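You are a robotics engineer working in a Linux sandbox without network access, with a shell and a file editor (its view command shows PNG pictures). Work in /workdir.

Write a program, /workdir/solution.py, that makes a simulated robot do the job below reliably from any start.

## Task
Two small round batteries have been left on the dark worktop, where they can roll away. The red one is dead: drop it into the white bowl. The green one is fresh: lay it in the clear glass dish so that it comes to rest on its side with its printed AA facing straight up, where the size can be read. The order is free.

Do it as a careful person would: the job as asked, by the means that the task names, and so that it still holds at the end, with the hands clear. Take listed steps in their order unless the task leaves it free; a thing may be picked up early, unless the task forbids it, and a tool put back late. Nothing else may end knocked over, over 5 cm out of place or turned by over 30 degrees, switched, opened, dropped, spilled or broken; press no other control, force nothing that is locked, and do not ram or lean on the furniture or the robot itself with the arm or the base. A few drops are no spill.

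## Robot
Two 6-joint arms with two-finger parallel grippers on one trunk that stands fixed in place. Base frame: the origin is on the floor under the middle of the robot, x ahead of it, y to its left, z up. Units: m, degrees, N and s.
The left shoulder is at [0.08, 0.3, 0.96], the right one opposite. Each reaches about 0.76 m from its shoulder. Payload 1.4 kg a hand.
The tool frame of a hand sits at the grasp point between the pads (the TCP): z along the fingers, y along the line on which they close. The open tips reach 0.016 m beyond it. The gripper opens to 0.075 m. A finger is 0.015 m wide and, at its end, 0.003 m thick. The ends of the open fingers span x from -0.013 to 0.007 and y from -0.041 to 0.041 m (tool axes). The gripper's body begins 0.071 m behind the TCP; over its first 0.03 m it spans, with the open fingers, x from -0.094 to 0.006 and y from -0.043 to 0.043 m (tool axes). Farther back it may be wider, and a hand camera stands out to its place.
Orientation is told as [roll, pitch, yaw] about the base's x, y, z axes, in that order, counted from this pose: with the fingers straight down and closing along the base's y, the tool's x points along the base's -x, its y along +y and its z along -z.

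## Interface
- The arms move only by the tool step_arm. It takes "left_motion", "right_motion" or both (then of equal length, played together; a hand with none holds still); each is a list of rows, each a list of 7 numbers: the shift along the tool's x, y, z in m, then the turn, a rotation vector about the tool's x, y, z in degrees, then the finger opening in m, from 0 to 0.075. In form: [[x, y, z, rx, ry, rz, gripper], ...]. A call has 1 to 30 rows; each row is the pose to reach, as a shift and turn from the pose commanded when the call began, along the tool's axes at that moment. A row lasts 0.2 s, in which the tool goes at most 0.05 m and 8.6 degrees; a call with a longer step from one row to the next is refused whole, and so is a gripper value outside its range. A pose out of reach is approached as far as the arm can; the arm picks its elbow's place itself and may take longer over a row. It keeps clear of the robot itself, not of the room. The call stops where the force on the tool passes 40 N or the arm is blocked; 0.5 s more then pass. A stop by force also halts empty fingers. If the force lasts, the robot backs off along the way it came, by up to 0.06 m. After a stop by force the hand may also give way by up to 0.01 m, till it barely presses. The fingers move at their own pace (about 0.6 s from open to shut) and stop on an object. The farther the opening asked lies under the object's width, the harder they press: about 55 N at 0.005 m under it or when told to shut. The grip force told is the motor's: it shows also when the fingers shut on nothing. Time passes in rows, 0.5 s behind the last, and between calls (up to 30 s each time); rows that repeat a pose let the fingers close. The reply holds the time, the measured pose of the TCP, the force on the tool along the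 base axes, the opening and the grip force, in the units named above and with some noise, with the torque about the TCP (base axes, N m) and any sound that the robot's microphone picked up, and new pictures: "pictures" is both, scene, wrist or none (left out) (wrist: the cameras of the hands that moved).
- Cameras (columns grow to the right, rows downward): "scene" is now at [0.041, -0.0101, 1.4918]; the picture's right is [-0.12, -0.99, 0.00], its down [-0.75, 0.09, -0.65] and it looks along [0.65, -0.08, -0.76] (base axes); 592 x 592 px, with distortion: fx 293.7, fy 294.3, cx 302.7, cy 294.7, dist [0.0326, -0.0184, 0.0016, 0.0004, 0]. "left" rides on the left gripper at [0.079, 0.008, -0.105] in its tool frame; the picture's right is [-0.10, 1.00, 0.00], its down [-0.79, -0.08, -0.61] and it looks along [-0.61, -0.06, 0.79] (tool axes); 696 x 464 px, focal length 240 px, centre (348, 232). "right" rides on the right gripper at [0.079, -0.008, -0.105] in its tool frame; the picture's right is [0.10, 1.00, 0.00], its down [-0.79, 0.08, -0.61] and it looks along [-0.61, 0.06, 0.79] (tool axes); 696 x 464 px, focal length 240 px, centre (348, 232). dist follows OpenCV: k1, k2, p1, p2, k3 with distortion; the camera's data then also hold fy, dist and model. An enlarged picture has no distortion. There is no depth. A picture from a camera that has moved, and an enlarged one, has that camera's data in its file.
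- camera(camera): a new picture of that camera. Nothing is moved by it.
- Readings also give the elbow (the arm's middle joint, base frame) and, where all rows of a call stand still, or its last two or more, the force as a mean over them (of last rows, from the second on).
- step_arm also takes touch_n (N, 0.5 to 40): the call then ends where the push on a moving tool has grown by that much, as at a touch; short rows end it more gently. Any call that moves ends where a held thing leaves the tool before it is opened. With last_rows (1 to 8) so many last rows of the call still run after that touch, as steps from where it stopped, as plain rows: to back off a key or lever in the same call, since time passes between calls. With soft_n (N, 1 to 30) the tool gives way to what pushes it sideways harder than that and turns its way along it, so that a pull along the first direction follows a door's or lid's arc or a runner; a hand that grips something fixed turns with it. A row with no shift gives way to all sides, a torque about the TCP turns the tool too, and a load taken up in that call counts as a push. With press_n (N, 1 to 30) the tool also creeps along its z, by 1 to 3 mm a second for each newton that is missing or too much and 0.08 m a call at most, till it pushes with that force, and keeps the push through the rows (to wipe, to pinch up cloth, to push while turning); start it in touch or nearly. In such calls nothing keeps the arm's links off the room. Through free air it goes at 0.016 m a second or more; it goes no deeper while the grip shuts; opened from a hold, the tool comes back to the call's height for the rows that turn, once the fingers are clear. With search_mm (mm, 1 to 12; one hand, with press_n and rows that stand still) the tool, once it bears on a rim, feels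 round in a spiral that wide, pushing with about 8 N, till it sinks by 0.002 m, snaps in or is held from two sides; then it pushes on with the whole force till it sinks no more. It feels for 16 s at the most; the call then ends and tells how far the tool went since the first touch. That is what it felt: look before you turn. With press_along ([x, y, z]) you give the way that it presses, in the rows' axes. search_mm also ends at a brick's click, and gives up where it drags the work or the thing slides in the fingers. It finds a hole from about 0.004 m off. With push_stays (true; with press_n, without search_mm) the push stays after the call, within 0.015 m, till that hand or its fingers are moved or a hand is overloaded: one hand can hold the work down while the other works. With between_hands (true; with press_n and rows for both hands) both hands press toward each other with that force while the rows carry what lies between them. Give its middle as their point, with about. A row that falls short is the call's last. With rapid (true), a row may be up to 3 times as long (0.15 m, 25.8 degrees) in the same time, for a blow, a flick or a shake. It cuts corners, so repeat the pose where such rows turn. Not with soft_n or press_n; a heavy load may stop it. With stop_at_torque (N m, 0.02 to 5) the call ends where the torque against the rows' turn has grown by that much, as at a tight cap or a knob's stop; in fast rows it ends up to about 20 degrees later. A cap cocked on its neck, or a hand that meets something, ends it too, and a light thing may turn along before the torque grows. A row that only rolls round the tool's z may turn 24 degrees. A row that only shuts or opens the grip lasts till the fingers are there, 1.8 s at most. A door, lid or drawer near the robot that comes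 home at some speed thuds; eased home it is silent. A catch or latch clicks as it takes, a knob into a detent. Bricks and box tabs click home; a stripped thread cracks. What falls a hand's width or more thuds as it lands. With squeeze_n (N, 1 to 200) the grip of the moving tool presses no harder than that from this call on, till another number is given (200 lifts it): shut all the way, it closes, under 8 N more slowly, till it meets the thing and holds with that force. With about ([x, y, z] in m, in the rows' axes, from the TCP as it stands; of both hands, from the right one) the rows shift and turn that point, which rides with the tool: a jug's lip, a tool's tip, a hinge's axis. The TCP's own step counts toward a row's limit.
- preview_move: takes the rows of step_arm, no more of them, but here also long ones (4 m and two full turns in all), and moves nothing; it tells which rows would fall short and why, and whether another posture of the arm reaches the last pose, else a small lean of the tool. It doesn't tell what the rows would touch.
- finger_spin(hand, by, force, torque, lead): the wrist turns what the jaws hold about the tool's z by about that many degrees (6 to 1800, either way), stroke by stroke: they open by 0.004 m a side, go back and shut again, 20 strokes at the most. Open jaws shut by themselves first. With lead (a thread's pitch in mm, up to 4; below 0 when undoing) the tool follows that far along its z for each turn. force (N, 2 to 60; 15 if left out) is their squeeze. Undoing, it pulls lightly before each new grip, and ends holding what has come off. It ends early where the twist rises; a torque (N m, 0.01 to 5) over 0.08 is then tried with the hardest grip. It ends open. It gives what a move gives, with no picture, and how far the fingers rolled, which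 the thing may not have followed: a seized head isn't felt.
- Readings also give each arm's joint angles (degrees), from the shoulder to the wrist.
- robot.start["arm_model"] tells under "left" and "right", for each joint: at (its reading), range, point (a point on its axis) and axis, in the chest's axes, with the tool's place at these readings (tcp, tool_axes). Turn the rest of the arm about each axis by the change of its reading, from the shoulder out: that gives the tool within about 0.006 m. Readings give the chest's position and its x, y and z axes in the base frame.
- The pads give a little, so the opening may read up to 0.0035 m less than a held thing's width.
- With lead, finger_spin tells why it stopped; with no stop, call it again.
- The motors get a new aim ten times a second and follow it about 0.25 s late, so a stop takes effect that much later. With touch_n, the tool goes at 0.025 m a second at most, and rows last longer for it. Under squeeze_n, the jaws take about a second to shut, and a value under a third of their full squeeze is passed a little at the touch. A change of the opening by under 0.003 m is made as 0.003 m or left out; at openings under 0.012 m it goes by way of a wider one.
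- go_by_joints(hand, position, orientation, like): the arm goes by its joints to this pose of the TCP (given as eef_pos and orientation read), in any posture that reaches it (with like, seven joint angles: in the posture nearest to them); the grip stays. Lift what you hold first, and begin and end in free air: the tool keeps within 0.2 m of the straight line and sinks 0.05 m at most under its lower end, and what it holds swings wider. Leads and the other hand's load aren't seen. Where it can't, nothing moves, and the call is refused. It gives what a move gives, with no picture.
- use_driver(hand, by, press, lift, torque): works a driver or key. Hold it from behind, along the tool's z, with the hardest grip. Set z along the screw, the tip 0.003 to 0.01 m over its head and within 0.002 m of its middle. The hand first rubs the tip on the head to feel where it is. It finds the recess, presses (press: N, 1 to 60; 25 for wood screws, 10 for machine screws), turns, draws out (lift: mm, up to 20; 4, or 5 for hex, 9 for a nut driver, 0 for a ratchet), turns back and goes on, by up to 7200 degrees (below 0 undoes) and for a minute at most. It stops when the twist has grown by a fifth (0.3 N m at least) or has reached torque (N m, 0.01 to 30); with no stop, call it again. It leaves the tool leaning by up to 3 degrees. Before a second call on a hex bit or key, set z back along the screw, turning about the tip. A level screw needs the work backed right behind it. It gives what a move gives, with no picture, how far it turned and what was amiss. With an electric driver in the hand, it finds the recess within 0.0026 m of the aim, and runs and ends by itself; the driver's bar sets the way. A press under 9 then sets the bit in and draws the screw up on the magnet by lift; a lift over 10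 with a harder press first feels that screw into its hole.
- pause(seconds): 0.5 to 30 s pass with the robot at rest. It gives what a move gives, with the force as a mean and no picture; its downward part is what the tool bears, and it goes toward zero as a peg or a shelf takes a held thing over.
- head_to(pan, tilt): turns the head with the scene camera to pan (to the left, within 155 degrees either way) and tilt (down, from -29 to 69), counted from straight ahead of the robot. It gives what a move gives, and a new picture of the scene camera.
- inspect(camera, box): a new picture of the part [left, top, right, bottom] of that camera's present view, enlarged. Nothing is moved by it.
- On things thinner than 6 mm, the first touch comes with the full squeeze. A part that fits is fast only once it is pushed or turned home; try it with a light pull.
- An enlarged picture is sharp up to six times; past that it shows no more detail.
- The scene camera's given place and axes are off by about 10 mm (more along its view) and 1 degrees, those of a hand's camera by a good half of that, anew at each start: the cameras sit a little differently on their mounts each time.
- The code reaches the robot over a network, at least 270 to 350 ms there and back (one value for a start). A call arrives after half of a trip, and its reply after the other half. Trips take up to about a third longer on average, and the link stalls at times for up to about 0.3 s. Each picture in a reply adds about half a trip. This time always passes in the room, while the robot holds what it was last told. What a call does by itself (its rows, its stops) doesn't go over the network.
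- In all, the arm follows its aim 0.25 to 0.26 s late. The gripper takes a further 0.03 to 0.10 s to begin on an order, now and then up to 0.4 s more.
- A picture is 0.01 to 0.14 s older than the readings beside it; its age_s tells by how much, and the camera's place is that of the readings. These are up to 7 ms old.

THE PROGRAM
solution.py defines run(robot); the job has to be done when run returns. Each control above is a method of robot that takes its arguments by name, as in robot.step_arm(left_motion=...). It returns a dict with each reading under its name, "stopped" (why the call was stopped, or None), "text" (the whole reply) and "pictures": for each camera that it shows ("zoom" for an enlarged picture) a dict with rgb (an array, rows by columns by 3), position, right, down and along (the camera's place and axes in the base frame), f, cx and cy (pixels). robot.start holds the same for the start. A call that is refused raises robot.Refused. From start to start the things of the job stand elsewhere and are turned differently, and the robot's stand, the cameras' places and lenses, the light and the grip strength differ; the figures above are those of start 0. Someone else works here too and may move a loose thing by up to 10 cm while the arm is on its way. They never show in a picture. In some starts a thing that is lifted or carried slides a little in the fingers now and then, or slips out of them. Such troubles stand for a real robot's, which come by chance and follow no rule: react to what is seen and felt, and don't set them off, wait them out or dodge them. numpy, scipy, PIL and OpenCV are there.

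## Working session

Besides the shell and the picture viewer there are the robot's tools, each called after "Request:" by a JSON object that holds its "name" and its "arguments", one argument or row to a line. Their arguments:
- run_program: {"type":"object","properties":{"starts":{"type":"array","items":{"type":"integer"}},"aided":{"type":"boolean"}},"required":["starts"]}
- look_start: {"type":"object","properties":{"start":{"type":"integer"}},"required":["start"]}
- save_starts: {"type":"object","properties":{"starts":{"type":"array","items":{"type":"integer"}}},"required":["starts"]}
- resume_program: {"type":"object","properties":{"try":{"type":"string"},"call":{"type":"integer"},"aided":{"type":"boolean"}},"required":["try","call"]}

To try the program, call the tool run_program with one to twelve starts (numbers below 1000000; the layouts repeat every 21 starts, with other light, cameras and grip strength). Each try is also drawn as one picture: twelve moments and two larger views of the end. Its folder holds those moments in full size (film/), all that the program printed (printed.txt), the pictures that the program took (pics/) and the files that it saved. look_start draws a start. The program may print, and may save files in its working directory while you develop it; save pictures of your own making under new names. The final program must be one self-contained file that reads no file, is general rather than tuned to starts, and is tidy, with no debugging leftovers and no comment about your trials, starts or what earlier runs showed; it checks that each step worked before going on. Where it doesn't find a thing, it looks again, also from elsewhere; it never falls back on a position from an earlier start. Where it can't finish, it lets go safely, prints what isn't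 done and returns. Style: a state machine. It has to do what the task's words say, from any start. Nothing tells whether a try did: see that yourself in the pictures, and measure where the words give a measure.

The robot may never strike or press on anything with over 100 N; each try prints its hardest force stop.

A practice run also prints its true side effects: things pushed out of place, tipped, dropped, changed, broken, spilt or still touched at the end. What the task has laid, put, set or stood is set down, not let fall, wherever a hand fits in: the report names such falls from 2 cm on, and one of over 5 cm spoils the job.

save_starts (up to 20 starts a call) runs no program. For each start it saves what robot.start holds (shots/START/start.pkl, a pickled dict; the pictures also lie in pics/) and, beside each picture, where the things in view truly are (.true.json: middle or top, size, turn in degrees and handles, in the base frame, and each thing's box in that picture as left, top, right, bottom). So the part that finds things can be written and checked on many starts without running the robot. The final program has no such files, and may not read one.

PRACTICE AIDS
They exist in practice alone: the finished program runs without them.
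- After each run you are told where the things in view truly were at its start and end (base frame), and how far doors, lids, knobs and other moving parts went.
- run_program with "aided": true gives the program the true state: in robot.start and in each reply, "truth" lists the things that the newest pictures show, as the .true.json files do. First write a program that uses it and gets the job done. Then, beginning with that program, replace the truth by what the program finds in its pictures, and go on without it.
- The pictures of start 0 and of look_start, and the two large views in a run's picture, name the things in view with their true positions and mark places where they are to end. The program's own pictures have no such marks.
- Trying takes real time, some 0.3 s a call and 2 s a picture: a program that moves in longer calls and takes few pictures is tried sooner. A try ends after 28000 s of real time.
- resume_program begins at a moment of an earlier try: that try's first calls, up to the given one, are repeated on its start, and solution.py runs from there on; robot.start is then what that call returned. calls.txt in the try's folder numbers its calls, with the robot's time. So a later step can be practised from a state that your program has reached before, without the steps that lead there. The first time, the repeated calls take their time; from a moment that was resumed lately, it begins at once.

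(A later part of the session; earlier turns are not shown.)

```bash
cd /workdir; cat dev/p5_arm.py dev/p6_plan.py
```

```text
# ---------------------------------------------------------------- arms, hands and cameras

PINCH = np.array([0.002, 0.0, 0.0118])  # where a battery's axis goes: on the pads, the tips within its girth
WIDE, NARROW, SLIM = 0.068, 0.036, 0.022    # openings: for the ends, across the barrel, and the same beside a wall
FRICTION = np.array([0.15, 0.6, 0.4, 0.55, 0.4, 0.3])   # degrees by which the joints trail their command


class Reach:
    """Closed-form kinematics of an arm: base yaw, three pitch joints, wrist yaw and wrist roll."""

    def __init__(self, model, chest):
        used = [k for k, axis in enumerate(model["axis"]) if np.linalg.norm(axis) > 0.5]
        axis, point = np.array(model["axis"])[used], np.array(model["point"])[used] + chest
        tcp, tool = np.array(model["tcp"]) + chest, np.array(model["tool_axes"]).T
        self.model = axis, point, np.array(model["at"])[used], tcp, tool
        self.limits = np.array(model["range"])[used]
        self.base = point[0] * [1, 1, 0]
        wrist = point[4] + axis[4] * ((point[5] - point[4]) @ axis[4])
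        self.wrist = tool.T @ (wrist - tcp)
        outward = np.cross(axis[1], UP)
        chain = np.array([complex(p[2], (p - self.base) @ outward) for p in (*point[1:4], wrist)])
        self.shoulder, self.links = chain[0], np.abs(np.diff(chain))
        self.signs = np.sign([axis[0][2], 1, 1, 1, axis[4] @ outward, axis[5] @ tool[:, 2]])
        self.zero = np.zeros(6)
        self.zero = np.array(model["at"])[used] - self.joints(tcp, tool)

    def pose(self, joints):
        axis, point, at, position, axes = self.model
        for k in range(5, -1, -1):
            rotation = turn(axis[k], joints[k] - at[k])
            position, axes = point[k] + rotation @ (position - point[k]), rotation @ axes
        return position, axes

    def plane(self, position, axes):
        """The wrist's place, and the level directions along and across the plane of the arm."""
        wrist = position + axes @ self.wrist - self.base
        outward = unit(wrist * [1, 1, 0])
        return wrist, outward, np.cross(UP, outward)

    def joints(self, position, axes):
        wrist, outward, across = self.plane(position, axes)
        x, y, z = np.moveaxis((axes * across[..., None]).sum(-2), -1, 0)
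        last = axes[..., 2, 2] + 1j * (axes[..., 2] * outward).sum(-1)
        last = last / np.abs(last)
        span = wrist[..., 2] + 1j * (wrist * outward).sum(-1) - self.links[2] * last - self.shoulder
        upper, lower = self.links[:2]
        elbow = np.arccos(np.clip((np.abs(span) ** 2 - upper ** 2 - lower ** 2) / (2 * upper * lower), -1, 1))
        shoulder = np.angle(span / (upper + lower * np.exp(1j * elbow)))
        angles = [np.arctan2(outward[..., 1], outward[..., 0]), shoulder, elbow,
                  np.angle(last * np.exp(-1j * (shoulder + elbow))), np.arcsin(np.clip(z, -1, 1)), np.arctan2(x, y)]
        return np.degrees(np.stack(angles, -1)) * self.signs + self.zero

    def margin(self, point, axes):
        """Degrees to the nearest joint limit with PINCH at the point; a nearly straight elbow counts as one."""
        joints = self.joints(point - axes @ PINCH, axes)
        to_limits = np.minimum(joints - self.limits[:, 0], self.limits[:, 1] - joints).min(-1)
        return np.minimum(to_limits, joints[..., 2] - self.zero[2] - 10)

    def lean_in(self, point, axes, spare=3.5):
        """The tool pose with PINCH at the point, leaned in the arm's plane no more than reaching it takes."""
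        leans = np.outer(np.arange(0, 60, 0.5), [1, -1]).ravel()
        leaned = Rotation.from_rotvec(np.outer(leans, -self.plane(point, axes)[2]), degrees=True).as_matrix() @ axes
        margins = self.margin(point, leaned)
        axes = leaned[np.argmax(margins >= min(spare, margins.max()))]
        return point - axes @ PINCH, axes

    def off_radial(self, point, yaw):
        return wrap(yaw - bearing(point - self.base))


class Hand:
    """One arm with its gripper and camera. Points are places for PINCH; poses are those of the tool."""

    def __init__(self, robot, name):
        self.robot, self.name = robot, name
        self.offset = np.zeros(3)               # added to the readings, so that they agree with the head camera
        self.aligned = False                    # whether that offset comes from this hand's own sighting
        self.read(robot.start)
        self.aim = self.position, self.axes     # the pose last commanded
        self.adrift = False                     # whether a stop has left that pose in doubt
        self.shift_readings(np.zeros(3))
        self.play = np.zeros(6)                 # how far each joint's command has taken up its friction, -1 to 1
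        self.opening = WIDE
        self.camera = View(robot.start["pictures"][name])
        self.camera.position = self.axes.T @ (self.camera.position - self.position)
        self.camera.axes = self.camera.axes @ self.axes
        self.camera_error = np.zeros(3)

    def read(self, reply):
        self.position = np.array(reply[self.name + "_eef_pos"]) + self.offset
        angles = reply[self.name + "_orientation"]
        self.axes = Rotation.from_euler("xyz", angles, degrees=True).as_matrix() @ FINGERS_DOWN
        self.width, self.posture = reply[self.name + "_grip_width"], reply[self.name + "_joint angles"]

    def shift_readings(self, shift):
        self.offset, self.position = self.offset + shift, self.position + shift
        self.aim = self.aim[0] + shift, self.aim[1]
        self.reach = Reach(self.robot.start["arm_model"][self.name], self.robot.start["chest position"] + self.offset)

    @property
    def point(self):
        return self.position + self.axes @ PINCH

    def lag(self):
        return self.reach.joints(*self.aim) - self.reach.joints(self.position, self.axes)

    def send(self, poses, **options):
        """Plays poses as rows. Returns False if the arm was stopped or fell short."""
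        for first in range(0, len(poses), 30):
            chunk, (origin, frame) = poses[first:first + 30], self.aim
            rows = [[*(frame.T @ (position - origin)).tolist(),
                     *Rotation.from_matrix(frame.T @ axes).as_rotvec(degrees=True).tolist(), float(self.opening)]
                    for position, axes in chunk]
            reply = self.robot.step_arm(**{self.name + "_motion": rows}, **options)
            self.read(reply)
            if reply["stopped"] or "out of reach" in reply["text"]:
                self.aim, self.play, self.adrift = (self.position, self.axes), np.zeros(6), True
                note("STOP", reply["stopped"], [l[-60:] for l in reply["text"].splitlines() if "reach" in l])  # DEV
                return False
            for change in np.diff([self.reach.joints(*pose) for pose in [self.aim, *chunk]], axis=0):
                self.play = np.clip(self.play + change / FRICTION, -1, 1)
            self.aim = chunk[-1]
        if VERBOSE: print("   ", self.name[0], reply["t"], len(poses), np.round(self.point * 1000, 1), "q", np.round(self.reach.joints(self.position, self.axes), 2), "lag", np.round(self.lag(), 2), "play", np.round(self.play, 1), reply[self.name + "_contact_force"], self.width)  # DEV
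        return True

    def follow(self, poses, stride=0.03):
        """Goes through poses in rows of at most `stride` metres."""
        rows, (start, start_axes) = [], self.aim
        for position, axes in poses:
            twist = Rotation.from_matrix(axes @ start_axes.T).as_rotvec(degrees=True)
            count = int(max(np.linalg.norm(position - start) / stride, np.linalg.norm(twist) / 6.5)) + 1
            for share in np.arange(1, count + 1) / count:
                rows.append((start + share * (position - start),
                             Rotation.from_rotvec(share * twist, degrees=True).as_matrix() @ start_axes))
            start, start_axes = position, axes
        return self.send(rows + rows[-1:])

    def anchor(self):
        """In free air: commands the present pose outright, so that later rows count from a known one."""
        pose, angles = (self.position, self.axes), Rotation.from_matrix(self.axes @ FINGERS_DOWN).as_euler("xyz", True)
        self.adrift = False
        self.read(self.robot.go_by_joints(hand=self.name, position=(self.position - self.offset).tolist(),
                                          orientation=angles.tolist(), like=list(self.posture)))
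        self.aim = pose
        if VERBOSE: print("  anchor", np.round(self.point * 1000, 1), np.round(self.lag(), 2))  # DEV

    def course(self, point, axes):
        """Evenly spaced points and tool axes up to these, turning the way round that the wrist can."""
        start, (yaw, tilt), (end_yaw, end_tilt) = self.point, yaw_and_tilt(self.axes), yaw_and_tilt(axes)
        swing = (self.reach.off_radial(point, end_yaw) - self.reach.off_radial(start, yaw)
                 + bearing(point - self.reach.base) - bearing(start - self.reach.base))
        count = int(max(np.linalg.norm(point - start) / 0.018, abs(swing) / 5, abs(end_tilt - tilt) / 5)) + 2
        shares = np.linspace(0, 1, count)
        return start + np.outer(shares, point - start), hand_axes(yaw + shares * swing, tilt + shares * (end_tilt - tilt))

    def travel(self, point, axes):
        return self.follow([self.reach.lean_in(*stop) for stop in zip(*self.course(point, axes))][1:])

    def shift_joints(self, change):
        joints = self.reach.joints(*self.aim)
        (before, axes_before), (after, axes_after) = self.reach.pose(joints), self.reach.pose(joints + change)
        return self.follow([(self.aim[0] + after - before, axes_after @ axes_before.T @ self.aim[1])], stride=0.01)

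    def step_to(self, point, axes):
        """A short move from where the hand has truly got to, with the joints' friction made up for."""
        change = self.reach.joints(*self.reach.lean_in(point, axes, 2.0)) - self.reach.joints(self.position, self.axes)
        return self.shift_joints(change + (np.abs(change) > 0.05) * (np.sign(change) - self.play) * FRICTION)

    def settle(self, point, axes, tolerance, tries):
        """Brings the readings to the point. Returns False if the arm was stopped."""
        for _ in range(tries):
            if not self.step_to(point, axes):
                return False
            if np.linalg.norm(point - self.point) < tolerance:
                break
        return True

    def steady(self):
        """Takes back the part of the command that friction holds up, so that the joints cannot creep."""
        return self.shift_joints(-self.play * FRICTION)

    def unload(self):
        """Commands the pose that the hand is at, so that it stops pressing on what it touches."""
        return self.shift_joints(-self.lag())

    def nudge(self, shift, stride=0.01):
        return self.follow([(self.aim[0] + shift, self.aim[1])], stride)

    def rise(self, height):
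        point, axes = self.aim[0] + self.aim[1] @ PINCH, self.aim[1]
        lifts = np.arange(0.01, height - point[2] + 0.01, 0.01)
        risen = not len(lifts) or self.follow([self.reach.lean_in(point + lift * UP, axes, 2.0) for lift in lifts])
        if self.adrift and self.point[2] > WORKTOP + 0.08:
            self.anchor()
        return risen

    def grip(self, opening, **options):
        self.opening = opening
        return self.send([self.aim] * 4, **options)

    def look(self, point=None):
        """The camera's whole picture, or the part around a point."""
        if point is None:
            picture = self.robot.camera(camera=self.name)["pictures"][self.name]
        else:
            pixel = self.camera.project(self.axes.T @ (point - self.position) - self.camera_error)
            picture = self.robot.inspect(camera=self.name, box=zoom_box(pixel, self.camera.size, 3))["pictures"]["zoom"]
        view = View(picture)
        self.axes = view.axes.T @ self.camera.axes
        self.position = view.position + self.offset - self.axes @ self.camera.position
        view.position = view.position + self.offset + self.axes @ self.camera_error
        return view

    def sight_fingertips(self):
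        """How far the camera sits from its stated place, judged by the open fingertips, and a score."""
        view = self.look(self.point)
        view.position, view.axes = self.camera.position, self.camera.axes
        return fit_fingertips(view, self.width)


def fit_fingertips(view, width):
    """The camera shift (tool axes) that lays the fingers' known outline on their dark image, and a score."""
    depth = np.array([0.002, 0.004, 0.007, 0.01, 0.014, 0.018, 0.022])
    back = np.stack([0.007 + 0 * depth, 0.0028 + 0.185 * depth, 0.016 - depth], -1)
    depth = np.array([0.011, 0.009, 0.007, 0.005, 0.003])
    pad = np.stack([-0.003 - 0.93 * depth, 0 * depth, 0.016 - depth], -1)
    tip = np.array([[0.007, y, 0.016] for y in (0.0012, 0.0015, 0.0018, 0.0021)])
    points, normals = [], []
    for side in (1, -1):
        middle = view.project(np.array([0.004, side * (width / 2 + 0.001), 0.006]))
        for edge in (back, pad, tip):
            edge = (edge + [0, width / 2, 0]) * [1, side, 1]
            pixel = view.project(edge)
            normal = unit(pixel[-1] - pixel[0])[::-1] * [1, -1]
            points.append(edge)
            normals.append(np.tile(normal * np.sign(normal @ (pixel.mean(0) - middle)), (len(edge), 1)))
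    points, normals = np.vstack(points), np.vstack(normals)
    best = np.zeros(3)
    for step, count, blur in ((0.0011, 19, 2.3), (0.0002, 10, 1.1)):
        rows, columns = slopes(view.rgb, blur)
        shifts = best + step * (np.indices((2 * count + 1,) * 3).reshape(3, -1).T - count)
        pixel = view.project(points - shifts[:, None])
        rise = sample(columns, pixel) * normals[:, 0] + sample(rows, pixel) * normals[:, 1]
        scores = (rise / (np.abs(rise) + 0.04 / blur)).mean(-1)
        best = shifts[scores.argmax()]
    return best, float(scores.max())


class Head:
    """The scene camera."""

    def __init__(self, robot):
        self.robot, self.whole = robot, None

    def turn(self, pan, tilt):
        self.whole = View(self.robot.head_to(pan=pan, tilt=tilt)["pictures"]["scene"])
        return self.whole

    def look(self, point=None):
        if point is None:
            self.whole = View(self.robot.camera(camera="scene")["pictures"]["scene"])
            return self.whole
        box = zoom_box(self.whole.project(point), self.whole.size, 6)
        return View(self.robot.inspect(camera="scene", box=box)["pictures"]["zoom"])


# ---------------------------------------------------------------- what stands where

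class Scene:
    """The worktop and the things on it, where the head camera sees them."""

    def __init__(self):
        self.vessels = {
            "red": Vessel("white bowl", [(0.032, 0.007), (0.055, 0.025), (0.07, 0.063)],
                          [(0.071, 0.063, 1.0)], True, 0.55),
            "green": Vessel("glass dish", [(0.07, 0.005), (0.08, 0.046)],
                            [(0.082, 0.046, 0.6), (0.073, 0.005, 0.4)], False, 0.36)}
        self.batteries = {"red": None, "green": None}
        self.clutter = self.inland = None

    def floor(self, point):
        """The height above the worktop of what a battery lies on at this point."""
        return max([vessel.floor for vessel in self.vessels.values() if vessel.holds(point)], default=0.0)

    def level(self, point):
        return WORKTOP + self.floor(point) + RADIUS

    def map_clutter(self, view, bare):
        """Whatever is neither bare worktop nor one of the job's things counts as clutter."""
        known = bare | (self.inland < 0.01)
        for vessel in self.vessels.values():
            rim = vessel.rim()
            known |= footprint(np.vstack([rim, view.on_level(view.project(rim), WORKTOP)]), 0.014)
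        for battery in filter(None, self.batteries.values()):
            known |= footprint(view.on_level(view.project(battery.spine()), WORKTOP), 0.02)
        self.clutter = cv2.morphologyEx(np.uint8(~known), cv2.MORPH_OPEN, disc(0.006)) > 0

    def heights(self, colour):
        """How high each cell stands in the way of handling this battery; -1 where nothing does."""
        heights = np.where(self.clutter, 0.04, -1.0)
        heights[footprint(self.batteries[colour].spine(), 0.02)] = -1.0
        for other, battery in self.batteries.items():
            if other != colour and battery:
                heights[footprint(battery.spine(), RADIUS)] = self.floor(battery.centre) + 2 * RADIUS
        for vessel in self.vessels.values():
            radius = np.linalg.norm(AREA - vessel.centre, axis=-1)
            wall = (radius > vessel.wall[0, 0]) & (radius < vessel.radius + 0.004)
            heights[wall] = np.interp(radius[wall] + 0.002, *vessel.wall.T)
        return np.float32(heights)


# ---------------------------------------------------------------- choosing grasps, places and paths

FLATS, UPPERMOST = 14, 6.5              # a battery settles in so many even rolls; this one has the AA on top
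TOLERANCE = 12.0                        # degrees by which the AA may be seen to face away from straight up
YAW_STEP, ROLL_STEP = 15.0, 36.0 / FLATS
YAWS, ROLLS = np.arange(0.0, 360.0, YAW_STEP), ROLL_STEP * np.arange(10 * FLATS)    # rolls count from UPPERMOST
TILTS = ROLL_STEP * np.arange(-9, 18)
MARGINS = {-0.004: 6.0, 0.002: 4.5, 0.008: 1.5, 0.016: 0.4}     # the cost of passing closer; one more grasp costs 1
HOPELESS = 20.0
# The hand's yaw from the battery's axis, the opening and the cost: by the ends, or across, more or less squarely.
GRIPS = [(90, WIDE, 0.0), (-90, WIDE, 0.0), (0, SLIM, 1.0), (180, SLIM, 1.0)]
GRIPS += [(end + skew, NARROW + 0.0003 * abs(skew), (skew / 22) ** 2) for skew in range(-40, 41, 10) for end in (0, 180)]

Grasp = namedtuple("Grasp", "hand turn tilt opening")
Place = namedtuple("Place", "point axes")


def hand_shape(opening):
    """Points on the fingers, the gripper's body and the camera: tool axes, from PINCH."""
    points = [[x, y, -0.071] for x in np.linspace(-0.094, 0.006, 7) for y in (-0.043, 0.0, 0.043)]
    points += [[x, y, -0.1] for x in np.linspace(0.02, 0.07, 5) for y in (-0.015, 0.015)]
    points += [[0.088 + 0.025 * x, y, -0.117 + 0.025 * z]
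               for x, z, _ in heading(np.arange(-45.0, 136.0, 45.0)) for y in (-0.026, 0.0, 0.026)]
    for depth in (0.0, 0.008, 0.017, 0.028, 0.04, 0.054, 0.07):
        outer = opening / 2 + 0.003 + 0.185 * depth + 2.6 * depth ** 2
        points += [[x, side * y, 0.016 - depth] for side in (1, -1) for y in (opening / 2, outer)
                   for x in np.linspace(0.007, -0.003 - 0.93 * depth, 2 + int(depth / 0.018))]
    return np.array(points) - PINCH


def as_held(battery, axes, opening):
    """A lying battery in the axes of the tool that has shut on it; the fingers turn it square as they shut."""
    square = axes[:, 1] if opening == WIDE else unit(np.cross(axes[:, 1], UP))
    to_tool = axes.T @ turn_between(battery.axis, square * np.sign(square @ battery.axis))
    return Battery(PINCH, to_tool @ battery.axis, to_tool @ battery.face)


def step_index(angle, step):
    return np.rint(angle / step).astype(int) % round(360 / step)


class Planner:
    """Weighs the ways to get one battery to its goal, with stops to set it down and grasp it anew."""

    def __init__(self, scene, hands, colour):
        self.scene, self.hands, self.colour = scene, hands, colour
        heights = scene.heights(colour)
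        self.walls = {margin: (cv2.dilate if margin > 0 else cv2.erode)(heights, disc(abs(margin))) + margin
                      for margin in MARGINS}
        self.spots, spot_costs, self.goals = self.find_spots(heights)
        self.stances = {}
        for hand in hands:
            spot, yaw, tilt = (grid.ravel() for grid in np.meshgrid(np.arange(len(self.spots)), YAWS, TILTS))
            costs = self.stance_costs(hand, self.spots[spot], yaw, tilt, WIDE) + spot_costs[spot]
            usable = costs < 3
            self.stances[hand] = spot[usable], yaw[usable], tilt[usable], costs[usable]
        self.values = self.costs_to_go()

    def find_spots(self, heights):
        """Where the battery may be let go: points, their costs, and which of them are its goal."""
        scene, spots = self.scene, []
        goal = scene.vessels[self.colour]
        middle = np.r_[goal.centre, scene.level(goal.centre)]
        if self.colour == "red":
            spots += [(middle + drop * UP, 200 * drop ** 2, True) for drop in (0.012, 0.025, 0.04, 0.055)]
        else:
            spots += [(middle, 0.0, True)] + [(middle + 0.02 * heading(a), 0.15, True) for a in range(0, 360, 60)]
        room = np.minimum(ndimage.distance_transform_edt(heights < 0) * CELL, scene.inland - 0.02)
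        for place in AREA[::20, ::20].reshape(-1, 2):
            point = np.r_[place, WORKTOP + RADIUS]
            handy = min(np.linalg.norm(place - hand.reach.base[:2]) for hand in self.hands) < 0.57
            if handy and abs(place[1]) < 0.3 and room[cells(point)] > 0.05 and not scene.floor(point):
                spots.append((point, 0.1 + 10 * max(0.0, 0.08 - room[cells(point)]), False))
        return tuple(np.array(column) for column in zip(*spots))

    def overlaps(self, points, margin):
        return points[..., 2] - WORKTOP < self.walls[margin][cells(points)]

    def stance_costs(self, hand, points, yaws, tilts, opening):
        """How awkward it is to hold the hand so: near joint limits, near things, or steeply turned."""
        axes = hand_axes(yaws, tilts)
        spare = np.minimum(hand.reach.margin(points, axes), hand.reach.margin(points + 0.012 * UP, axes))
        sideways = hand.reach.off_radial(points, yaws)
        costs = np.maximum(0, 8 - spare) / 10 + 0.2 * (sideways / 90) ** 2 + 0.25 * ((tilts - 15) / 30) ** 4
        costs[(spare < 3) | (np.abs(sideways) > 105)] = np.inf
        usable = np.isfinite(costs)
        shape = points[usable, None] + hand_shape(opening) @ axes[usable].transpose(0, 2, 1)
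        for margin, cost in MARGINS.items():
            touching = self.overlaps(shape, margin).sum(-1)
            costs[usable] += cost * np.where(touching, 1 + 0.05 * touching, 0)
        return costs

    def costs_to_go(self):
        """For each spot, yaw and roll in which the battery is let go: the cost of finishing with grasps by the ends."""
        flats = ROLLS[::10]
        misses = wrap(ROLLS - flats[:, None])
        chances = stats.norm.cdf(misses + 180 / FLATS, scale=5) - stats.norm.cdf(misses - 180 / FLATS, scale=5)
        unsteady = (np.abs(misses).min(0) / 10) ** 2 * (self.colour == "green")
        resting = np.full((len(self.spots), len(YAWS), FLATS), HOPELESS)
        resting[self.goals, :, 0 if self.colour == "green" else slice(None)] = 0.0
        for _ in range(6):
            letting_go = resting @ chances + unsteady
            for spot, yaw, tilt, cost in self.stances.values():
                for sense in (1, -1):
                    lying = spot[:, None], step_index(yaw + 90 * sense, YAW_STEP)[:, None]
                    rolls = step_index(ROLLS - sense * tilt[:, None], ROLL_STEP)
                    holding = (cost[:, None] + letting_go[(*lying, rolls)]).min(0, initial=HOPELESS)
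                    taken = step_index(flats + sense * tilt[:, None], ROLL_STEP)
                    np.minimum.at(resting, (*lying, np.arange(FLATS)), 1 + cost[:, None] + holding[taken])
        return resting @ chances + unsteady

    def best_place(self, hand, held, start, haste=0.5):
        """The cheapest way to put down a battery that sits in the hand as `held`, and its cost.

        `haste` is the cost of each metre that it is carried from `start`.
        """
        spot, yaw, tilt, cost = self.stances[hand]
        if not len(spot):
            return None, np.inf
        axes = hand_axes(yaw, tilt)
        axis, face = axes @ held.axis, axes @ held.face
        dropped = self.goals[spot] & (self.colour == "red")
        lying = spot, step_index(bearing(axis), YAW_STEP), step_index(roll_of(axis, face) - UPPERMOST, ROLL_STEP)
        cost = (cost + np.where(dropped, 0, (axis[:, 2] / 0.08) ** 2)
                + haste * np.linalg.norm((self.spots[spot] - start)[:, :2], axis=-1) + self.values[lying])
        best = cost.argmin()
        return Place(self.spots[spot[best]], axes[best]), cost[best]

    def best_grasp(self, battery, failed):
        """The grasp that leads to the goal at least cost, or None; those like the failed ones cost more."""
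        best, least = None, HOPELESS
        points = np.tile(battery.centre, (len(TILTS), 1))
        for hand in self.hands:
            for swing, opening, skew_cost in GRIPS:
                yaws = np.full(len(TILTS), bearing(battery.axis) + swing)
                costs = self.stance_costs(hand, points, yaws, TILTS, opening) + skew_cost
                for tilt, axes, cost in zip(TILTS, hand_axes(yaws, TILTS), costs):
                    sight_line = battery.centre + np.outer(np.linspace(0.2, 1, 25), axes @ (hand.camera.position - PINCH))
                    cost += 0.6 * self.overlaps(sight_line, 0.002).any()
                    cost += sum(old.hand is hand and old.turn == swing and abs(old.tilt - tilt) < 10 for old in failed)
                    if cost < least:
                        cost += self.best_place(hand, as_held(battery, axes, opening), battery.centre)[1]
                        if cost < least:
                            best, least = Grasp(hand, swing, tilt, opening), cost
        if VERBOSE: print("  grasp", best and (best.hand.name, *best[1:]), round(least, 2), len(self.spots))  # DEV
        return best

    def path(self, hand, point, axes, lowest, load=np.zeros((0, 3))):
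        """Poses from where the hand is to above the point, each as low as clears all things and `lowest`."""
        places, turns = hand.course(np.r_[point[:2], hand.point[2]], axes)
        places[:, 2] = 0.0
        shape = np.vstack([hand_shape(max(hand.width, 0.02)), load])
        heights = np.maximum(WORKTOP + lowest, hand.point[2] - 0.02 * np.arange(len(places)))
        for k in range(len(places)):
            for _ in range(20):
                place = places[k] + heights[k] * UP
                body = place + shape @ hand.reach.lean_in(place, turns[k])[1].T
                if not self.overlaps(body, 0.016).any() and body[:, 2].min() > WORKTOP + 0.016:
                    break
                heights[k] += 0.006
        heights = ndimage.maximum_filter1d(heights, 3)
        return [hand.reach.lean_in(place + height * UP, turned) for place, height, turned in zip(places, heights, turns)]
```

```bash
cd /workdir; cat dev/p7_job.py; cat dev/debug.py
```

```text
# ---------------------------------------------------------------- the job

HEAD_POSES = ((0, 52), (15, 48), (-15, 48), (0, 60))
CALIBRATION_POSES = ((10, 75), (-10, 80), (28, 80), (0, 90), (-25, 70))    # inward yaw and tilt of the hand
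LOOKOUTS = ((0.46, 0.3), (0.46, 0.1), (0.54, 0.2))                          # ahead and to the hand's own side
MOST_PLANS, MOST_TROUBLES = 36, 6


class State(Enum):
    PREPARE = auto()
    SURVEY = auto()
    SEARCH = auto()
    PLAN = auto()
    APPROACH = auto()
    GRASP = auto()
    CARRY = auto()
    BACK_OFF = auto()
    RELEASE = auto()
    WITHDRAW = auto()
    FINISH = auto()
    END = auto()


class Job:
    """The state machine: each state is the method of that name and returns the next state."""

    def __init__(self, robot):
        self.robot, self.head, self.scene = robot, Head(robot), Scene()
        self.hands = [Hand(robot, name) for name in SIDE]
        self.head_poses = list(HEAD_POSES)
        self.surveyed = {}          # the batteries as the head last saw them
        self.legible = False        # whether the green one's print was read, not just presumed
        self.cross_check = None     # a colour, and the gap between the head's and the hand's sighting of it
        self.failed = []            # grasps that came to nothing
        self.plans = self.searches = self.cross_checks = self.setbacks = self.troubles = 0
        self.colour = self.planner = self.chosen = self.hand = self.held = self.origin = self.place = None
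        self.slant = 0.0            # how far from level the readings put a battery that lies level

    def run(self):
        state = State.PREPARE
        while state is not State.END:
            if VERBOSE: print("==", state.name, self.colour); report(self)  # DEV
            try:
                state = getattr(self, state.name.lower())()
            except (self.robot.Refused, ArithmeticError, IndexError, ValueError, cv2.error) as trouble:
                print(f"Trouble in state {state.name}: {trouble}")
                traceback.print_exc(file=sys.stdout); note("TROUBLE", state.name, trouble)  # DEV
                state = self.after_trouble(state)
        if not self.done("red"):
            print("Not done: the red battery was not seen lying in the white bowl.")
        if not self.done("green"):
            print("Not done: the green battery was not seen lying in the glass dish with its AA up.")

    def after_trouble(self, state):
        self.troubles += 1
        if state is State.FINISH:
            return State.END
        if self.troubles > MOST_TROUBLES:
            return State.FINISH
        return State.BACK_OFF if self.held else State.WITHDRAW

    # ------------------------------------------------------------ states

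    def prepare(self):
        for hand in self.hands:
            hand.rise(WORKTOP + 0.13)
            self.calibrate(hand)
            self.park(hand)
        return State.SURVEY

    def survey(self):
        scene = self.scene
        view = self.head.turn(*self.head_poses[0])
        bare, scene.inland = bare_worktop(view)
        for vessel in scene.vessels.values():
            vessel.centre = vessel.find(view)
        earlier = self.surveyed
        self.surveyed = {colour: self.find_battery(self.head, view, colour) for colour in scene.batteries}
        if self.cross_check:
            self.compare_sightings(earlier)
        scene.batteries = dict(self.surveyed)
        if any(vessel.centre is None for vessel in scene.vessels.values()):
            return State.SEARCH
        scene.map_clutter(view, bare)
        return State.PLAN if all(scene.batteries.values()) else State.SEARCH

    def search(self):
        """Looks for what the head missed: with the hands' cameras from above, then with the head turned."""
        self.searches += 1
        batteries = self.scene.batteries
        located = all(vessel.centre is not None for vessel in self.scene.vessels.values())
        for hand in self.hands if located else ():
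            for ahead, aside in LOOKOUTS:
                if not all(batteries.values()):
                    point = np.array([ahead, SIDE[hand.name] * aside, WORKTOP + 0.16])
                    hand.travel(point, hand_axes(bearing(point - hand.reach.base), 10))
                    view = hand.look()
                    for colour in batteries:
                        batteries[colour] = batteries[colour] or self.find_battery(hand, view, colour)
            self.park(hand)
        if located and all(batteries.values()):
            return State.PLAN
        self.head_poses.append(self.head_poses.pop(0))
        if self.searches < len(HEAD_POSES):
            return State.SURVEY
        return State.PLAN if located else State.FINISH

    def plan(self):
        self.plans += 1
        for colour, battery in self.scene.batteries.items():
            if battery and not self.done(colour) and self.plans <= MOST_PLANS:
                self.colour, self.planner = colour, Planner(self.scene, self.hands, colour)
                self.chosen = self.planner.best_grasp(battery, self.failed)
                if self.chosen:
                    if self.hand and self.hand is not self.chosen.hand:
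                        self.park(self.hand)
                    self.hand = self.chosen.hand
                    return State.APPROACH
        return State.FINISH

    def approach(self):
        """Hovers over the battery and makes sure that it and the vessels are where the plan has them."""
        hand, expected = self.hand, self.scene.batteries[self.colour]
        hand.opening = self.chosen.opening
        if not hand.follow(self.planner.path(hand, expected.centre, self.grasp_axes(expected), 0.085)):
            return self.fail()
        if self.vessel_moved():
            return State.WITHDRAW
        battery, _ = self.sight(expected, 0.6, 0.25)
        if not battery:
            return self.fail()
        battery = self.on_floor(battery)
        gap = (expected.centre - battery.centre) * [1, 1, 0]
        if np.linalg.norm(gap) < 0.013:
            self.align_hand(gap)
            battery.centre = battery.centre + gap
            rolled = self.colour == "green" and abs(wrap(battery.roll() - expected.roll())) > 12
            return State.PLAN if rolled or battery.axis @ expected.axis < 0.98 else State.GRASP
        if expected is self.surveyed[self.colour] and self.cross_checks < 12:
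            self.cross_check = self.colour, gap
            self.cross_checks += 1
            return State.WITHDRAW
        return State.PLAN

    def grasp(self):
        """Goes down in stages, guided by the hand's camera, shuts the fingers and checks what they hold."""
        hand, battery = self.hand, self.scene.batteries[self.colour]
        for stage, lift in enumerate((0.035, 0.012, 0.0005, 0.0005, 0.0005)):
            target, axes = battery.centre + lift * UP, self.grasp_axes(battery)
            if stage > 2 and np.linalg.norm(target - hand.point) < 0.0015:
                break
            if not hand.settle(target, axes, 0.001 + lift / 6, 3) or hand.point[2] > target[2] + 0.006:
                return self.fail()
            seen, quality = self.track(battery, 0.002)
            shifted = seen and (np.linalg.norm(seen.centre - battery.centre) > 0.012 or seen.axis @ battery.axis < 0.95)
            if shifted or (lift > 0.01 and quality < 0.3):
                return self.fail()
            battery = seen or battery
            if VERBOSE: print("  in tool", np.round(hand.axes.T @ (battery.centre - hand.point) * 1000, 1), seen is not None)  # DEV
        battery = self.on_floor(battery)
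        self.slant = np.degrees(np.arcsin(hand.axes[2, 1]))
        hand.steady()
        hand.grip(0.0, squeeze_n=15)
        hand.grip(0.0)
        if not self.holding():
            hand.grip(self.chosen.opening)
            return self.fail()
        self.held = as_held(battery, hand.axes, self.chosen.opening)
        self.origin = self.place = Place(battery.centre, hand_axes(*yaw_and_tilt(hand.axes)))
        self.setbacks = 0
        return State.CARRY

    def carry(self):
        """Goes in short legs; after each, checks the hold and the vessels and chooses the place anew.

        A battery that has slid to the fingertips is put down as soon as can be, to be taken afresh.
        """
        hand = self.hand
        hand.rise(hand.point[2] + 0.015)
        for leg in range(12):
            if not self.holding():
                note("LOST in carry")  # DEV
                return State.WITHDRAW
            if self.chosen.opening == WIDE:
                self.sight_held()
            loose = self.held.centre[2] - PINCH[2] > 0.005
            if loose: note("loose", np.round((self.held.centre - PINCH) * 1000, 1))  # DEV
            if loose and leg == 0:
                self.place = self.origin
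                return State.RELEASE
            self.place, cost = self.planner.best_place(hand, self.held, hand.point, 20.0 if loose else 0.5)
            if cost >= HOPELESS:
                break
            if VERBOSE: print("  place", self.place.point, np.round(yaw_and_tilt(self.place.axes), 1), round(cost, 2), "roll", round(roll_of(self.place.axes @ self.held.axis, self.place.axes @ self.held.face), 1))  # DEV
            swing = wrap(np.subtract(yaw_and_tilt(self.place.axes), yaw_and_tilt(hand.axes)))
            if np.linalg.norm((self.place.point - hand.point)[:2]) < 0.012 and np.abs(swing).max() < 10:
                return State.RELEASE
            path = self.planner.path(hand, *self.place, 0.03, self.held.spine() - PINCH)
            hand.rise(path[0][0][2] - 0.015)
            hand.follow(path if len(path) < 13 else path[:8], stride=0.02)
            if self.vessel_moved():
                self.planner = Planner(self.scene, self.hands, self.colour)
        return State.BACK_OFF

    def back_off(self):
        """Returns to above where the battery was taken: to look at the vessels afresh, or at last to put it back."""
        self.setbacks += 1
        note("BACK_OFF")  # DEV
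        self.hand.rise(WORKTOP + 0.085)
        self.hand.travel(np.r_[self.origin.point[:2], WORKTOP + 0.085], self.origin.axes)
        if self.setbacks > 2:
            self.place = self.origin
            return State.RELEASE
        self.vessel_moved()
        self.planner = Planner(self.scene, self.hands, self.colour)
        return State.CARRY

    def release(self):
        """Lowers the battery till it lies on the floor (in the bowl, till just above it) and lets go."""
        hand, (point, axes) = self.hand, self.place
        if self.chosen.opening == WIDE:
            axes = turn(np.cross(axes[:, 1], UP), self.slant) @ axes
        point = point + max(0.0, self.held.centre[2] - PINCH[2] - 0.002) * UP
        if hand.point[2] > point[2] + 0.03:
            hand.step_to(point + 0.024 * UP, axes)
        if self.scene.vessels["red"].holds(point):
            arrived = hand.settle(point, axes, 0.004, 3) and hand.point[2] < point[2] + 0.01
        else:
            hand.step_to(point + 0.012 * UP, axes)
            arrived = self.touch_down(point[2])
        if not self.holding():
            note("LOST in release")  # DEV
            return State.WITHDRAW
        if not arrived and self.place is not self.origin:
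            return State.BACK_OFF
        self.scene.batteries[self.colour] = self.carried()
        if VERBOSE and self.colour == "green": self.track(self.carried()); report(self)  # DEV
        hand.grip(hand.width + 0.014)
        if VERBOSE and self.colour == "green": self.track(self.carried()); report(self)  # DEV
        self.failed.clear()
        return State.WITHDRAW

    def withdraw(self):
        self.held, self.legible = None, False
        for hand in self.hands:
            self.park(hand)
        return State.SURVEY

    def finish(self):
        """Sets down what is still held and clears the hands."""
        if self.held:
            self.touch_down(self.scene.level(self.hand.point))
            self.hand.grip(self.hand.width + 0.014)
        for hand in self.hands:
            self.park(hand)
        return State.END

    # ------------------------------------------------------------ checks

    def done(self, colour):
        battery = self.scene.batteries[colour]
        if not battery or not self.scene.vessels[colour].holds(battery.centre):
            return False
        return colour == "red" or (self.legible and abs(battery.roll()) < TOLERANCE)

    def fail(self):
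        note("FAIL", self.colour, sys._getframe(1).f_code.co_name, sys._getframe(1).f_lineno)  # DEV
        self.failed.append(self.chosen)
        return State.WITHDRAW

    def holding(self):
        size = 2 * HALF_LENGTH if self.chosen.opening == WIDE else 2 * RADIUS
        return abs(self.hand.width - size) < 0.006

    def vessel_moved(self):
        view, moved = self.head.look(), False
        for vessel in self.scene.vessels.values():
            centre = vessel.find(view, within=0.13)
            if centre is not None and np.linalg.norm(centre - vessel.centre) > 0.012:
                note("MOVED", vessel.name, vessel.centre, centre)  # DEV
                vessel.centre, moved = centre, True
        return moved

    # ------------------------------------------------------------ looking

    def calibrate(self, hand):
        """Holds the fingertips up before the wall, at another spot if they do not stand out from it."""
        side, sightings = SIDE[hand.name], []
        for yaw, tilt in CALIBRATION_POSES:
            hand.travel(np.array([0.42, side * 0.25, WORKTOP + 0.245]), hand_axes(-side * yaw, tilt))
            sightings.append(hand.sight_fingertips())
            if VERBOSE: print("  calibrate", hand.name, sightings[-1][0] * 1000, sightings[-1][1])  # DEV
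            if sightings[-1][1] > 0.72:
                break
        hand.camera_error = max(sightings, key=lambda sighting: sighting[1])[0]

    def find_battery(self, camera, view, colour):
        """Enlarges each patch of the colour on the worktop, and the battery's last place, till it shows."""
        scene, last = self.scene, self.scene.batteries[colour]
        places = [view.on_level(np.argwhere(blob).mean(0)[::-1], WORKTOP + RADIUS)
                  for blob in colour_blobs(view, colour, 1)]
        places = [place for place in places if abs(place[1]) < 0.55 and place[0] < 0.8 and scene.inland[cells(place)] > 0]
        for place in places[:4] + ([last.centre] if last else []):
            zoom = camera.look(place)
            if colour == "red" and self.red_in_bowl(zoom):
                centre = scene.vessels["red"].centre
                return Battery(np.r_[centre, scene.level(centre)], heading(0.0), UP)
            near = Battery(place, last.axis if last else heading(0.0))
            battery, quality = sight_battery(zoom, colour, near, scene.level(place))
            if quality > 0.6:
                return self.with_face(zoom, colour, battery, last)
        return None

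    def red_in_bowl(self, view):
        bowl = self.scene.vessels["red"]
        for blob in colour_blobs(view, "red", 3)[:3] if bowl.centre is not None else ():
            at_rim = view.on_level(np.argwhere(blob).mean(0)[::-1], WORKTOP + bowl.height)
            area = blob.sum() * (np.linalg.norm(at_rim - view.position) / view.f[0]) ** 2
            if area > 3e-5 and np.linalg.norm(at_rim[:2] - bowl.centre) < bowl.radius + 0.002:
                return True
        return False

    def sight(self, expected, least_quality, trust, leeway=np.inf):
        """The battery as the hand's camera sees it (None if the fit is poorer than asked), and that quality.

        Its distance is the least sure part of a fit, so it is bent to keep the height within `leeway` of the expected.
        """
        view = self.hand.look(expected.centre)
        battery, quality = sight_battery(view, self.colour, expected, trust=trust)
        if quality <= least_quality:
            return None, quality
        self.with_face(view, self.colour, battery, expected)
        height = np.clip(battery.centre[2], expected.centre[2] - leeway, expected.centre[2] + leeway)
        if height != battery.centre[2]:
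            battery.centre = view.on_level(view.project(battery.centre), height)
        return battery, quality

    def track(self, expected, leeway=np.inf):
        """A sighting from close by, where the ends are known and glass or fingers may spoil the outline."""
        return self.sight(expected, 0.7, 10.0, leeway)

    def with_face(self, view, colour, battery, last):
        """Reads where the AA faces; if no print shows, what was last believed stands where it may be true."""
        battery.face = UP
        if colour == "green":
            battery.face, self.legible = read_label(view, battery)
            if not self.legible and last and last.axis @ battery.axis > 0.9 and last.face @ battery.face > 0.3:
                battery.face = last.face
            if VERBOSE: print("     roll", round(battery.roll(), 1), self.legible)  # DEV
        return battery

    def sight_held(self):
        """Measures how a battery sits between the fingers; only a grasp by the ends leaves its outline in view."""
        hand = self.hand
        battery, _ = self.track(self.carried())
        if battery and np.linalg.norm(battery.centre - hand.point) < 0.025:
            self.held = Battery(hand.axes.T @ (battery.centre - hand.position),
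                                hand.axes.T @ battery.axis, hand.axes.T @ battery.face)
            if VERBOSE: print("  held", np.round((self.held.centre - PINCH) * 1000, 1), self.held.axis, np.round(np.degrees(np.arctan2(self.held.face[0], -self.held.face[2])), 1))  # DEV

    def carried(self):
        hand = self.hand
        return Battery(hand.position + hand.axes @ self.held.centre, hand.axes @ self.held.axis, hand.axes @ self.held.face)

    def compare_sightings(self, earlier):
        """If a battery lay still while head and hand saw it in different places, the gap is the readings' error."""
        (colour, gap), self.cross_check = self.cross_check, None
        before, now = earlier[colour], self.surveyed[colour]
        if now and np.linalg.norm(now.centre - before.centre) < 0.004:
            self.align_hand(gap)

    def align_hand(self, gap):
        """Most of such a gap is the head's, so it also serves for a hand that has not yet measured its own."""
        for hand in self.hands:
            if hand is self.hand or not hand.aligned:
                hand.shift_readings(gap)
        self.hand.aligned = True
        if VERBOSE: print("  offset", self.hand.name, self.hand.offset)  # DEV

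    def on_floor(self, battery):
        """Corrects the hand's height reading, so that this lying battery is at its floor's level."""
        shift = (self.scene.level(battery.centre) - battery.centre[2]) * UP
        self.hand.shift_readings(shift)
        self.scene.batteries[self.colour] = Battery(battery.centre + shift, battery.axis, battery.face)
        if VERBOSE: print("  offset", self.hand.name, self.hand.offset)  # DEV
        return self.scene.batteries[self.colour]

    # ------------------------------------------------------------ moving

    def grasp_axes(self, battery):
        axes = hand_axes(bearing(battery.axis) + self.chosen.turn, self.chosen.tilt)
        if self.chosen.opening == WIDE:
            axes = turn_between(axes[:, 1], battery.axis * np.sign(battery.axis @ axes[:, 1])) @ axes
        return axes

    def touch_down(self, level):
        """Sinks in small steps till the hand stalls. If that is near `level`, stops pressing and returns True."""
        hand, stalls = self.hand, 0
        for _ in range(20 + int((hand.point[2] - level) / 0.0025)):
            if not self.holding():
                return False
            height = hand.point[2]
            moving = hand.nudge(-0.0025 * UP)
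            stalls = stalls + 1 if height - hand.point[2] < 0.0007 else 0
            if not moving or stalls >= (2 if hand.point[2] < level + 0.005 else 5):
                break
        if VERBOSE: print("  touched at", round((hand.point[2] - level) * 1000, 1), stalls)  # DEV
        if hand.point[2] > level + 0.014 or not self.holding():
            return False
        hand.unload()
        return True

    def park(self, hand):
        side = SIDE[hand.name]
        point = np.array([0.27, side * 0.46, WORKTOP + 0.195])
        if np.linalg.norm(hand.point - point) > 0.04:
            hand.rise(WORKTOP + 0.12)
            hand.opening = WIDE
            hand.travel(point, hand_axes(side * 40, 25))


def run(robot):
    Job(robot).run()


# DEV harness
import sys, traceback, time
VERBOSE = True
NOTES = []
np.set_printoptions(precision=3, suppress=True, linewidth=250)
def note(*a):
    print('NOTE', *a); NOTES.append(' '.join(map(str, a)))
class Spy:
    def __init__(s, r): s.r = r; s.start = r.start; s.Refused = r.Refused; s.truth = r.start.get('truth'); s.n = 0
    def __getattr__(s, n):
        def f(**k):
            o = getattr(s.r, n)(**k); s.n += 1
            if o.get('truth'): s.truth = o['truth']
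            if n in ('camera', 'inspect', 'head_to'): print('     #', s.n, n, k.get('camera'))
            if 'sound' in o.get('text', '').lower() or 'heard' in o.get('text', '').lower(): print('     SOUND', [l for l in o['text'].splitlines() if 'sound' in l.lower() or 'heard' in l.lower()])
            return o
        return f
def report(job):
    for t in job.robot.truth or []:
        if t['name'] == 'aa battery': print('      truth', t['centre'], t['yaw'], 'tilt', t['tilt'], t['foot_top_z'])
        if t['name'] in ('glass dish', 'white breakfast bowl') and 'centre' in t: print('      tv', t['name'], t['centre'])
_run = run
def run(robot):
    out = sys.stdout; sys.stdout = open('log.txt', 'w', buffering=1)
    try:
        job = Job(Spy(robot)); job.run()
        g = job.scene.batteries['green']
        print('calls', job.robot.n, 'plans', job.plans, 'done', job.done('red'), job.done('green'), 'roll', g and round(float(g.roll()), 1), NOTES, file=out)
    except Exception: traceback.print_exc(file=out)
    sys.stdout.close(); sys.stdout = out
```

```bash
cd /workdir; ls shots; ls shots/0 shots/0/pics; cat /tmp/v.py; echo ------; cat /tmp/t3.py; echo ------; cat /tmp/w.py; echo -----; cat dev/util.py dev/ed.py dev/story.py; ls runs; ls runs/016*
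```

```text
0
1
10
11
12
13
14
15
16
17
18
19
2
20
3
4
5
6
7
8
9
shots/0:
pics
start.pkl

shots/0/pics:
000_left.json
000_left.png
000_left.true.json
000_right.json
000_right.png
000_right.true.json
000_scene.json
000_scene.png
000_scene.true.json
import sys
exec(open('/workdir/solution.py').read()); exec(open('/workdir/dev/util.py').read())
VERBOSE=False
from picmap import picmap
import re
seen=set()
for run in sorted(glob.glob('/workdir/runs/01[346]_*')):
    m=picmap(run); L=open(run+'/log.txt').read().splitlines()
    k=[i for i,l in enumerate(L) if 'head_to' in l][0]; n=int(L[k].split()[1]); v=picview(m[n])
    tr=[np.array(eval(re.search(r'\[.*?\]',l).group(0))) for l in L[k-5:k] if l.strip().startswith('truth')]
    tv={('bowl' if 'bowl' in l else 'dish'):np.array(eval(re.search(r'\[.*?\]',l).group(0)))[:2] for l in L[:k] if l.strip().startswith('tv')}
    P=[];Q=[];info=[]
    for name,circ in (('bowl',[(0.071,0.063,1.0)]),('dish',[(0.082,0.046,0.6),(0.073,0.005,0.4)])):
        best=(0,)
        for s in np.arange(0.94,1.11,0.01):
            e=sum(w*circle_evidence(v,r*s,WORKTOP+h) for r,h,w in circ)*(np.linalg.norm(AREA-tv[name],axis=-1)<0.07); b=np.unravel_index(e.argmax(),e.shape)
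            best=max(best,(e[b],s,tuple(AREA[b])))
        P.append(tv[name]);Q.append(best[2]);info.append(f'{name} s{best[1]:.2f} q{best[0]:.2f}')
    zs=[]
    for i in range(k,k+12):
        mm=re.match(r'\s+fit (\w+) \[(.*?)\] (\S+) \S+ (\S+) \w+ caps (\S+)',L[i])
        if L[i].startswith('=='): break
        if 'inspect' in L[i]: z=picview(m[int(L[i].split()[1])])
        if mm and float(mm.group(4))>0.8:
            b=Battery(np.array(mm.group(2).split(),float)/1000,heading(float(mm.group(3))))
            if float(mm.group(5))<0: b=b.reversed()
            t=min(tr,key=lambda t:np.linalg.norm(t-b.centre)); P.append(t[:2]);Q.append(b.centre[:2])
            f,q=fit_battery(z,mm.group(1),b); zs.append(np.linalg.norm(b.centre-z.position)/np.linalg.norm(f.centre-z.position))
    P=np.array(P)@[1,1j];Q=np.array(Q)@[1,1j]; p=P-P.mean();q=Q-Q.mean(); a=(q*p.conj()).sum()/(abs(p)**2).sum()
    print(run[-3:],*info,'bat',np.round(zs,3),f'| scale {abs(a):.3f} rot {np.degrees(np.angle(a)):.1f} shift',np.round((Q.mean()-P.mean())*1000),'res',np.round(abs(q-a*p)*1000))
------
import sys
exec(open('/workdir/solution.py').read()); exec(open('/workdir/dev/util.py').read())
class R: pass
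VERBOSE=False
s=int(sys.argv[1]); c=sys.argv[2]
st=pickle.load(open(f'/workdir/shots/{s}/start.pkl','rb')); r=R(); r.start=st
T=json.load(open(glob.glob(f'/workdir/shots/{s}/pics/*scene*.true.json')[0])); T=T if isinstance(T,list) else T['things']
hands=[Hand(r,n) for n in SIDE]; sc=Scene(); v=View(st['pictures']['scene'])
bare,sc.inland=bare_worktop(v)
sc.vessels['red'].centre=np.array([t for t in T if t['name']=='white breakfast bowl'][0]['centre'][:2])
sc.vessels['green'].centre=np.array([t for t in T if t['name']=='glass dish' and 'centre' in t][0]['centre'][:2])
for t in T:
    if t['name']=='aa battery':
        l,tp,rr,bt=t['box']; crop=v.rgb[tp:bt+1,l:rr+1]; cc='green' if (crop[...,1]-crop[...,0]).max()>(crop[...,0]-crop[...,1]).max() else 'red'
        ax=heading(t['yaw']); sc.batteries[cc]=Battery(np.array(t['centre']),ax,turn(ax,43)@UP)
sc.clutter=(AREA[...,0]>0.70)
b=sc.batteries[c]; print(b.centre,bearing(b.axis),{k:v.centre for k,v in sc.vessels.items()})
pl=Planner(sc,hands,c)
for h in hands:
  for swing,op in ((90,WIDE),(-90,WIDE),(0,NARROW),(180,NARROW)):
    for d in ((0,) if op==WIDE else (-20,-10,0,10,20)):
      pts=np.tile(b.centre,(len(TILTS),1)); yaws=np.full(len(TILTS),bearing(b.axis)+swing+d)
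      cs=pl.stance_costs(h,pts,yaws,TILTS,op)
      if np.isfinite(cs).any(): print(h.name,swing,d,' '.join(f'{t:.0f}:{x:.1f}' for t,x in zip(TILTS,cs) if np.isfinite(x)))
------
import sys
exec(open('/workdir/solution.py').read()); exec(open('/workdir/dev/util.py').read())
class R: pass
VERBOSE=False
st=pickle.load(open(f'/workdir/shots/7/start.pkl','rb')); r=R(); r.start=st
hands=[Hand(r,n) for n in SIDE]; sc=Scene(); v=View(st['pictures']['scene'])
bare,sc.inland=bare_worktop(v); sc.clutter=(AREA[...,0]>0.70)
sc.vessels['red'].centre=np.array([0.467,0.279]); dc=sc.vessels['green'].centre=np.array([0.45,-0.2])
sc.batteries['green']=Battery(np.r_[dc,0.917],heading(0.)); pl=Planner(sc,hands,'green')
for name,rr,rel in (('tangent 30',0.03,90),('tangent 42',0.042,90),('tangent 50',0.05,90),('wall',0.057,90),('radial 25',0.025,0),('radial 35',0.035,0),('radial wall',0.044,0),('oblique 35',0.035,45),('oblique wall',0.045,45)):
    out=[]
    for a in range(0,360,30):
        c=np.r_[dc,0.917]+rr*heading(float(a)); best=(99,'')
        for h in hands:
            for swing,op,k in GRIPS:
                cs=pl.stance_costs(h,np.tile(c,(len(TILTS),1)),np.full(len(TILTS),a+rel+swing),TILTS,op)+k
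                if cs.min()<best[0]: best=(cs.min(),'E' if op==WIDE else 'S' if op==SLIM else 'A')
        out.append(f'{best[0]:5.1f}{best[1]}')
    print(f'{name:13}',*out)
-----
import pickle,glob,sys,os,json
sys.path.insert(0,'/workdir/dev')
from mont import mont
np.set_printoptions(precision=4,suppress=True,linewidth=200)
def draw(view,pts,col=(0,255,255),im=None,g=0.7):
    if im is None: im=(255*(view.rgb[...,::-1]/255.)**g).astype(np.uint8).copy()
    for u in view.project(pts).reshape(-1,2):
        if view.shows(u): cv2.circle(im,(int(round(u[0]*8)),int(round(u[1]*8))),8,col,-1,cv2.LINE_AA,3)
    return im
def picview(path):
    d=json.load(open(path[:-4]+'.json')); d['rgb']=cv2.imread(path)[...,::-1]; return View(d)
def sub(path, old, new):
    path='/workdir/dev/'+path; s=open(path).read(); assert s.count(old)==1,(path,old,s.count(old)); open(path,'w').write(s.replace(old,new))
def between(path,a,b,new):
    path='/workdir/dev/'+path; s=open(path).read(); i=s.index(a); j=s.index(b,i) if b else len(s); open(path,'w').write(s[:i]+new+s[j:])
import sys,re
for run in sys.argv[1:]:
    L=open(run+'/log.txt').read().splitlines(); out=[]; last=None
    for i,l in enumerate(L):
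        s=l.strip()
        if s.startswith('== '):
            st=s.split()[1]
            if st in('SURVEY',):
                tr=[re.sub(r'truth |\] -?[\d.]+ tilt|\[[\d., ]+\]$',lambda m:{'t':'',']':'] t','[':''}[m.group(0)[0]],x.strip()) for x in L[i+1:i+5] if x.strip().startswith('truth')]
                out.append(f'\n  L{i+1} SURVEY '+' '.join(tr))
            elif st not in('WITHDRAW','PLAN','PREPARE'): out.append(st[:3].lower())
        elif s.startswith('grasp '): out.append(re.sub(r"np.float64\((-?\d+)\.\d*\)",r'\1',s[6:]).replace("'",''))
        elif s.startswith('NOTE') and 'flip' not in s: out.append(f'<L{i+1} {s[5:50]}>')
        elif s.startswith('touched'): out.append(s.replace('touched at','td'))
        elif s.startswith('SOUND'): out.append(s[:80])
    print(run,' '.join(out))
003_start0
004_start21
004_start22
004_start23
004_start24
004_start25
004_start26
004_start27
004_start28
004_start29
004_start30
004_start31
005_start22
006_start26
007_start26
008_start43
009_start22
010_start22
011_start22
012_start22
012_start28
013_start105
013_start106
013_start107
013_start108
013_start109
013_start110
014_start111
014_start112
014_start113
014_start114
014_start115
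014_start116
014_start117
014_start118
015_start111
015_start112
015_start114
016_start133
016_start135
016_start136
runs/016_start133:
calls.txt
film
film.png
log.txt
pics
printed.txt
solution.py

runs/016_start135:
calls.txt
film
film.png
log.txt
pics
printed.txt
solution.py

runs/016_start136:
calls.txt
film
film.png
log.txt
pics
printed.txt
solution.py
```

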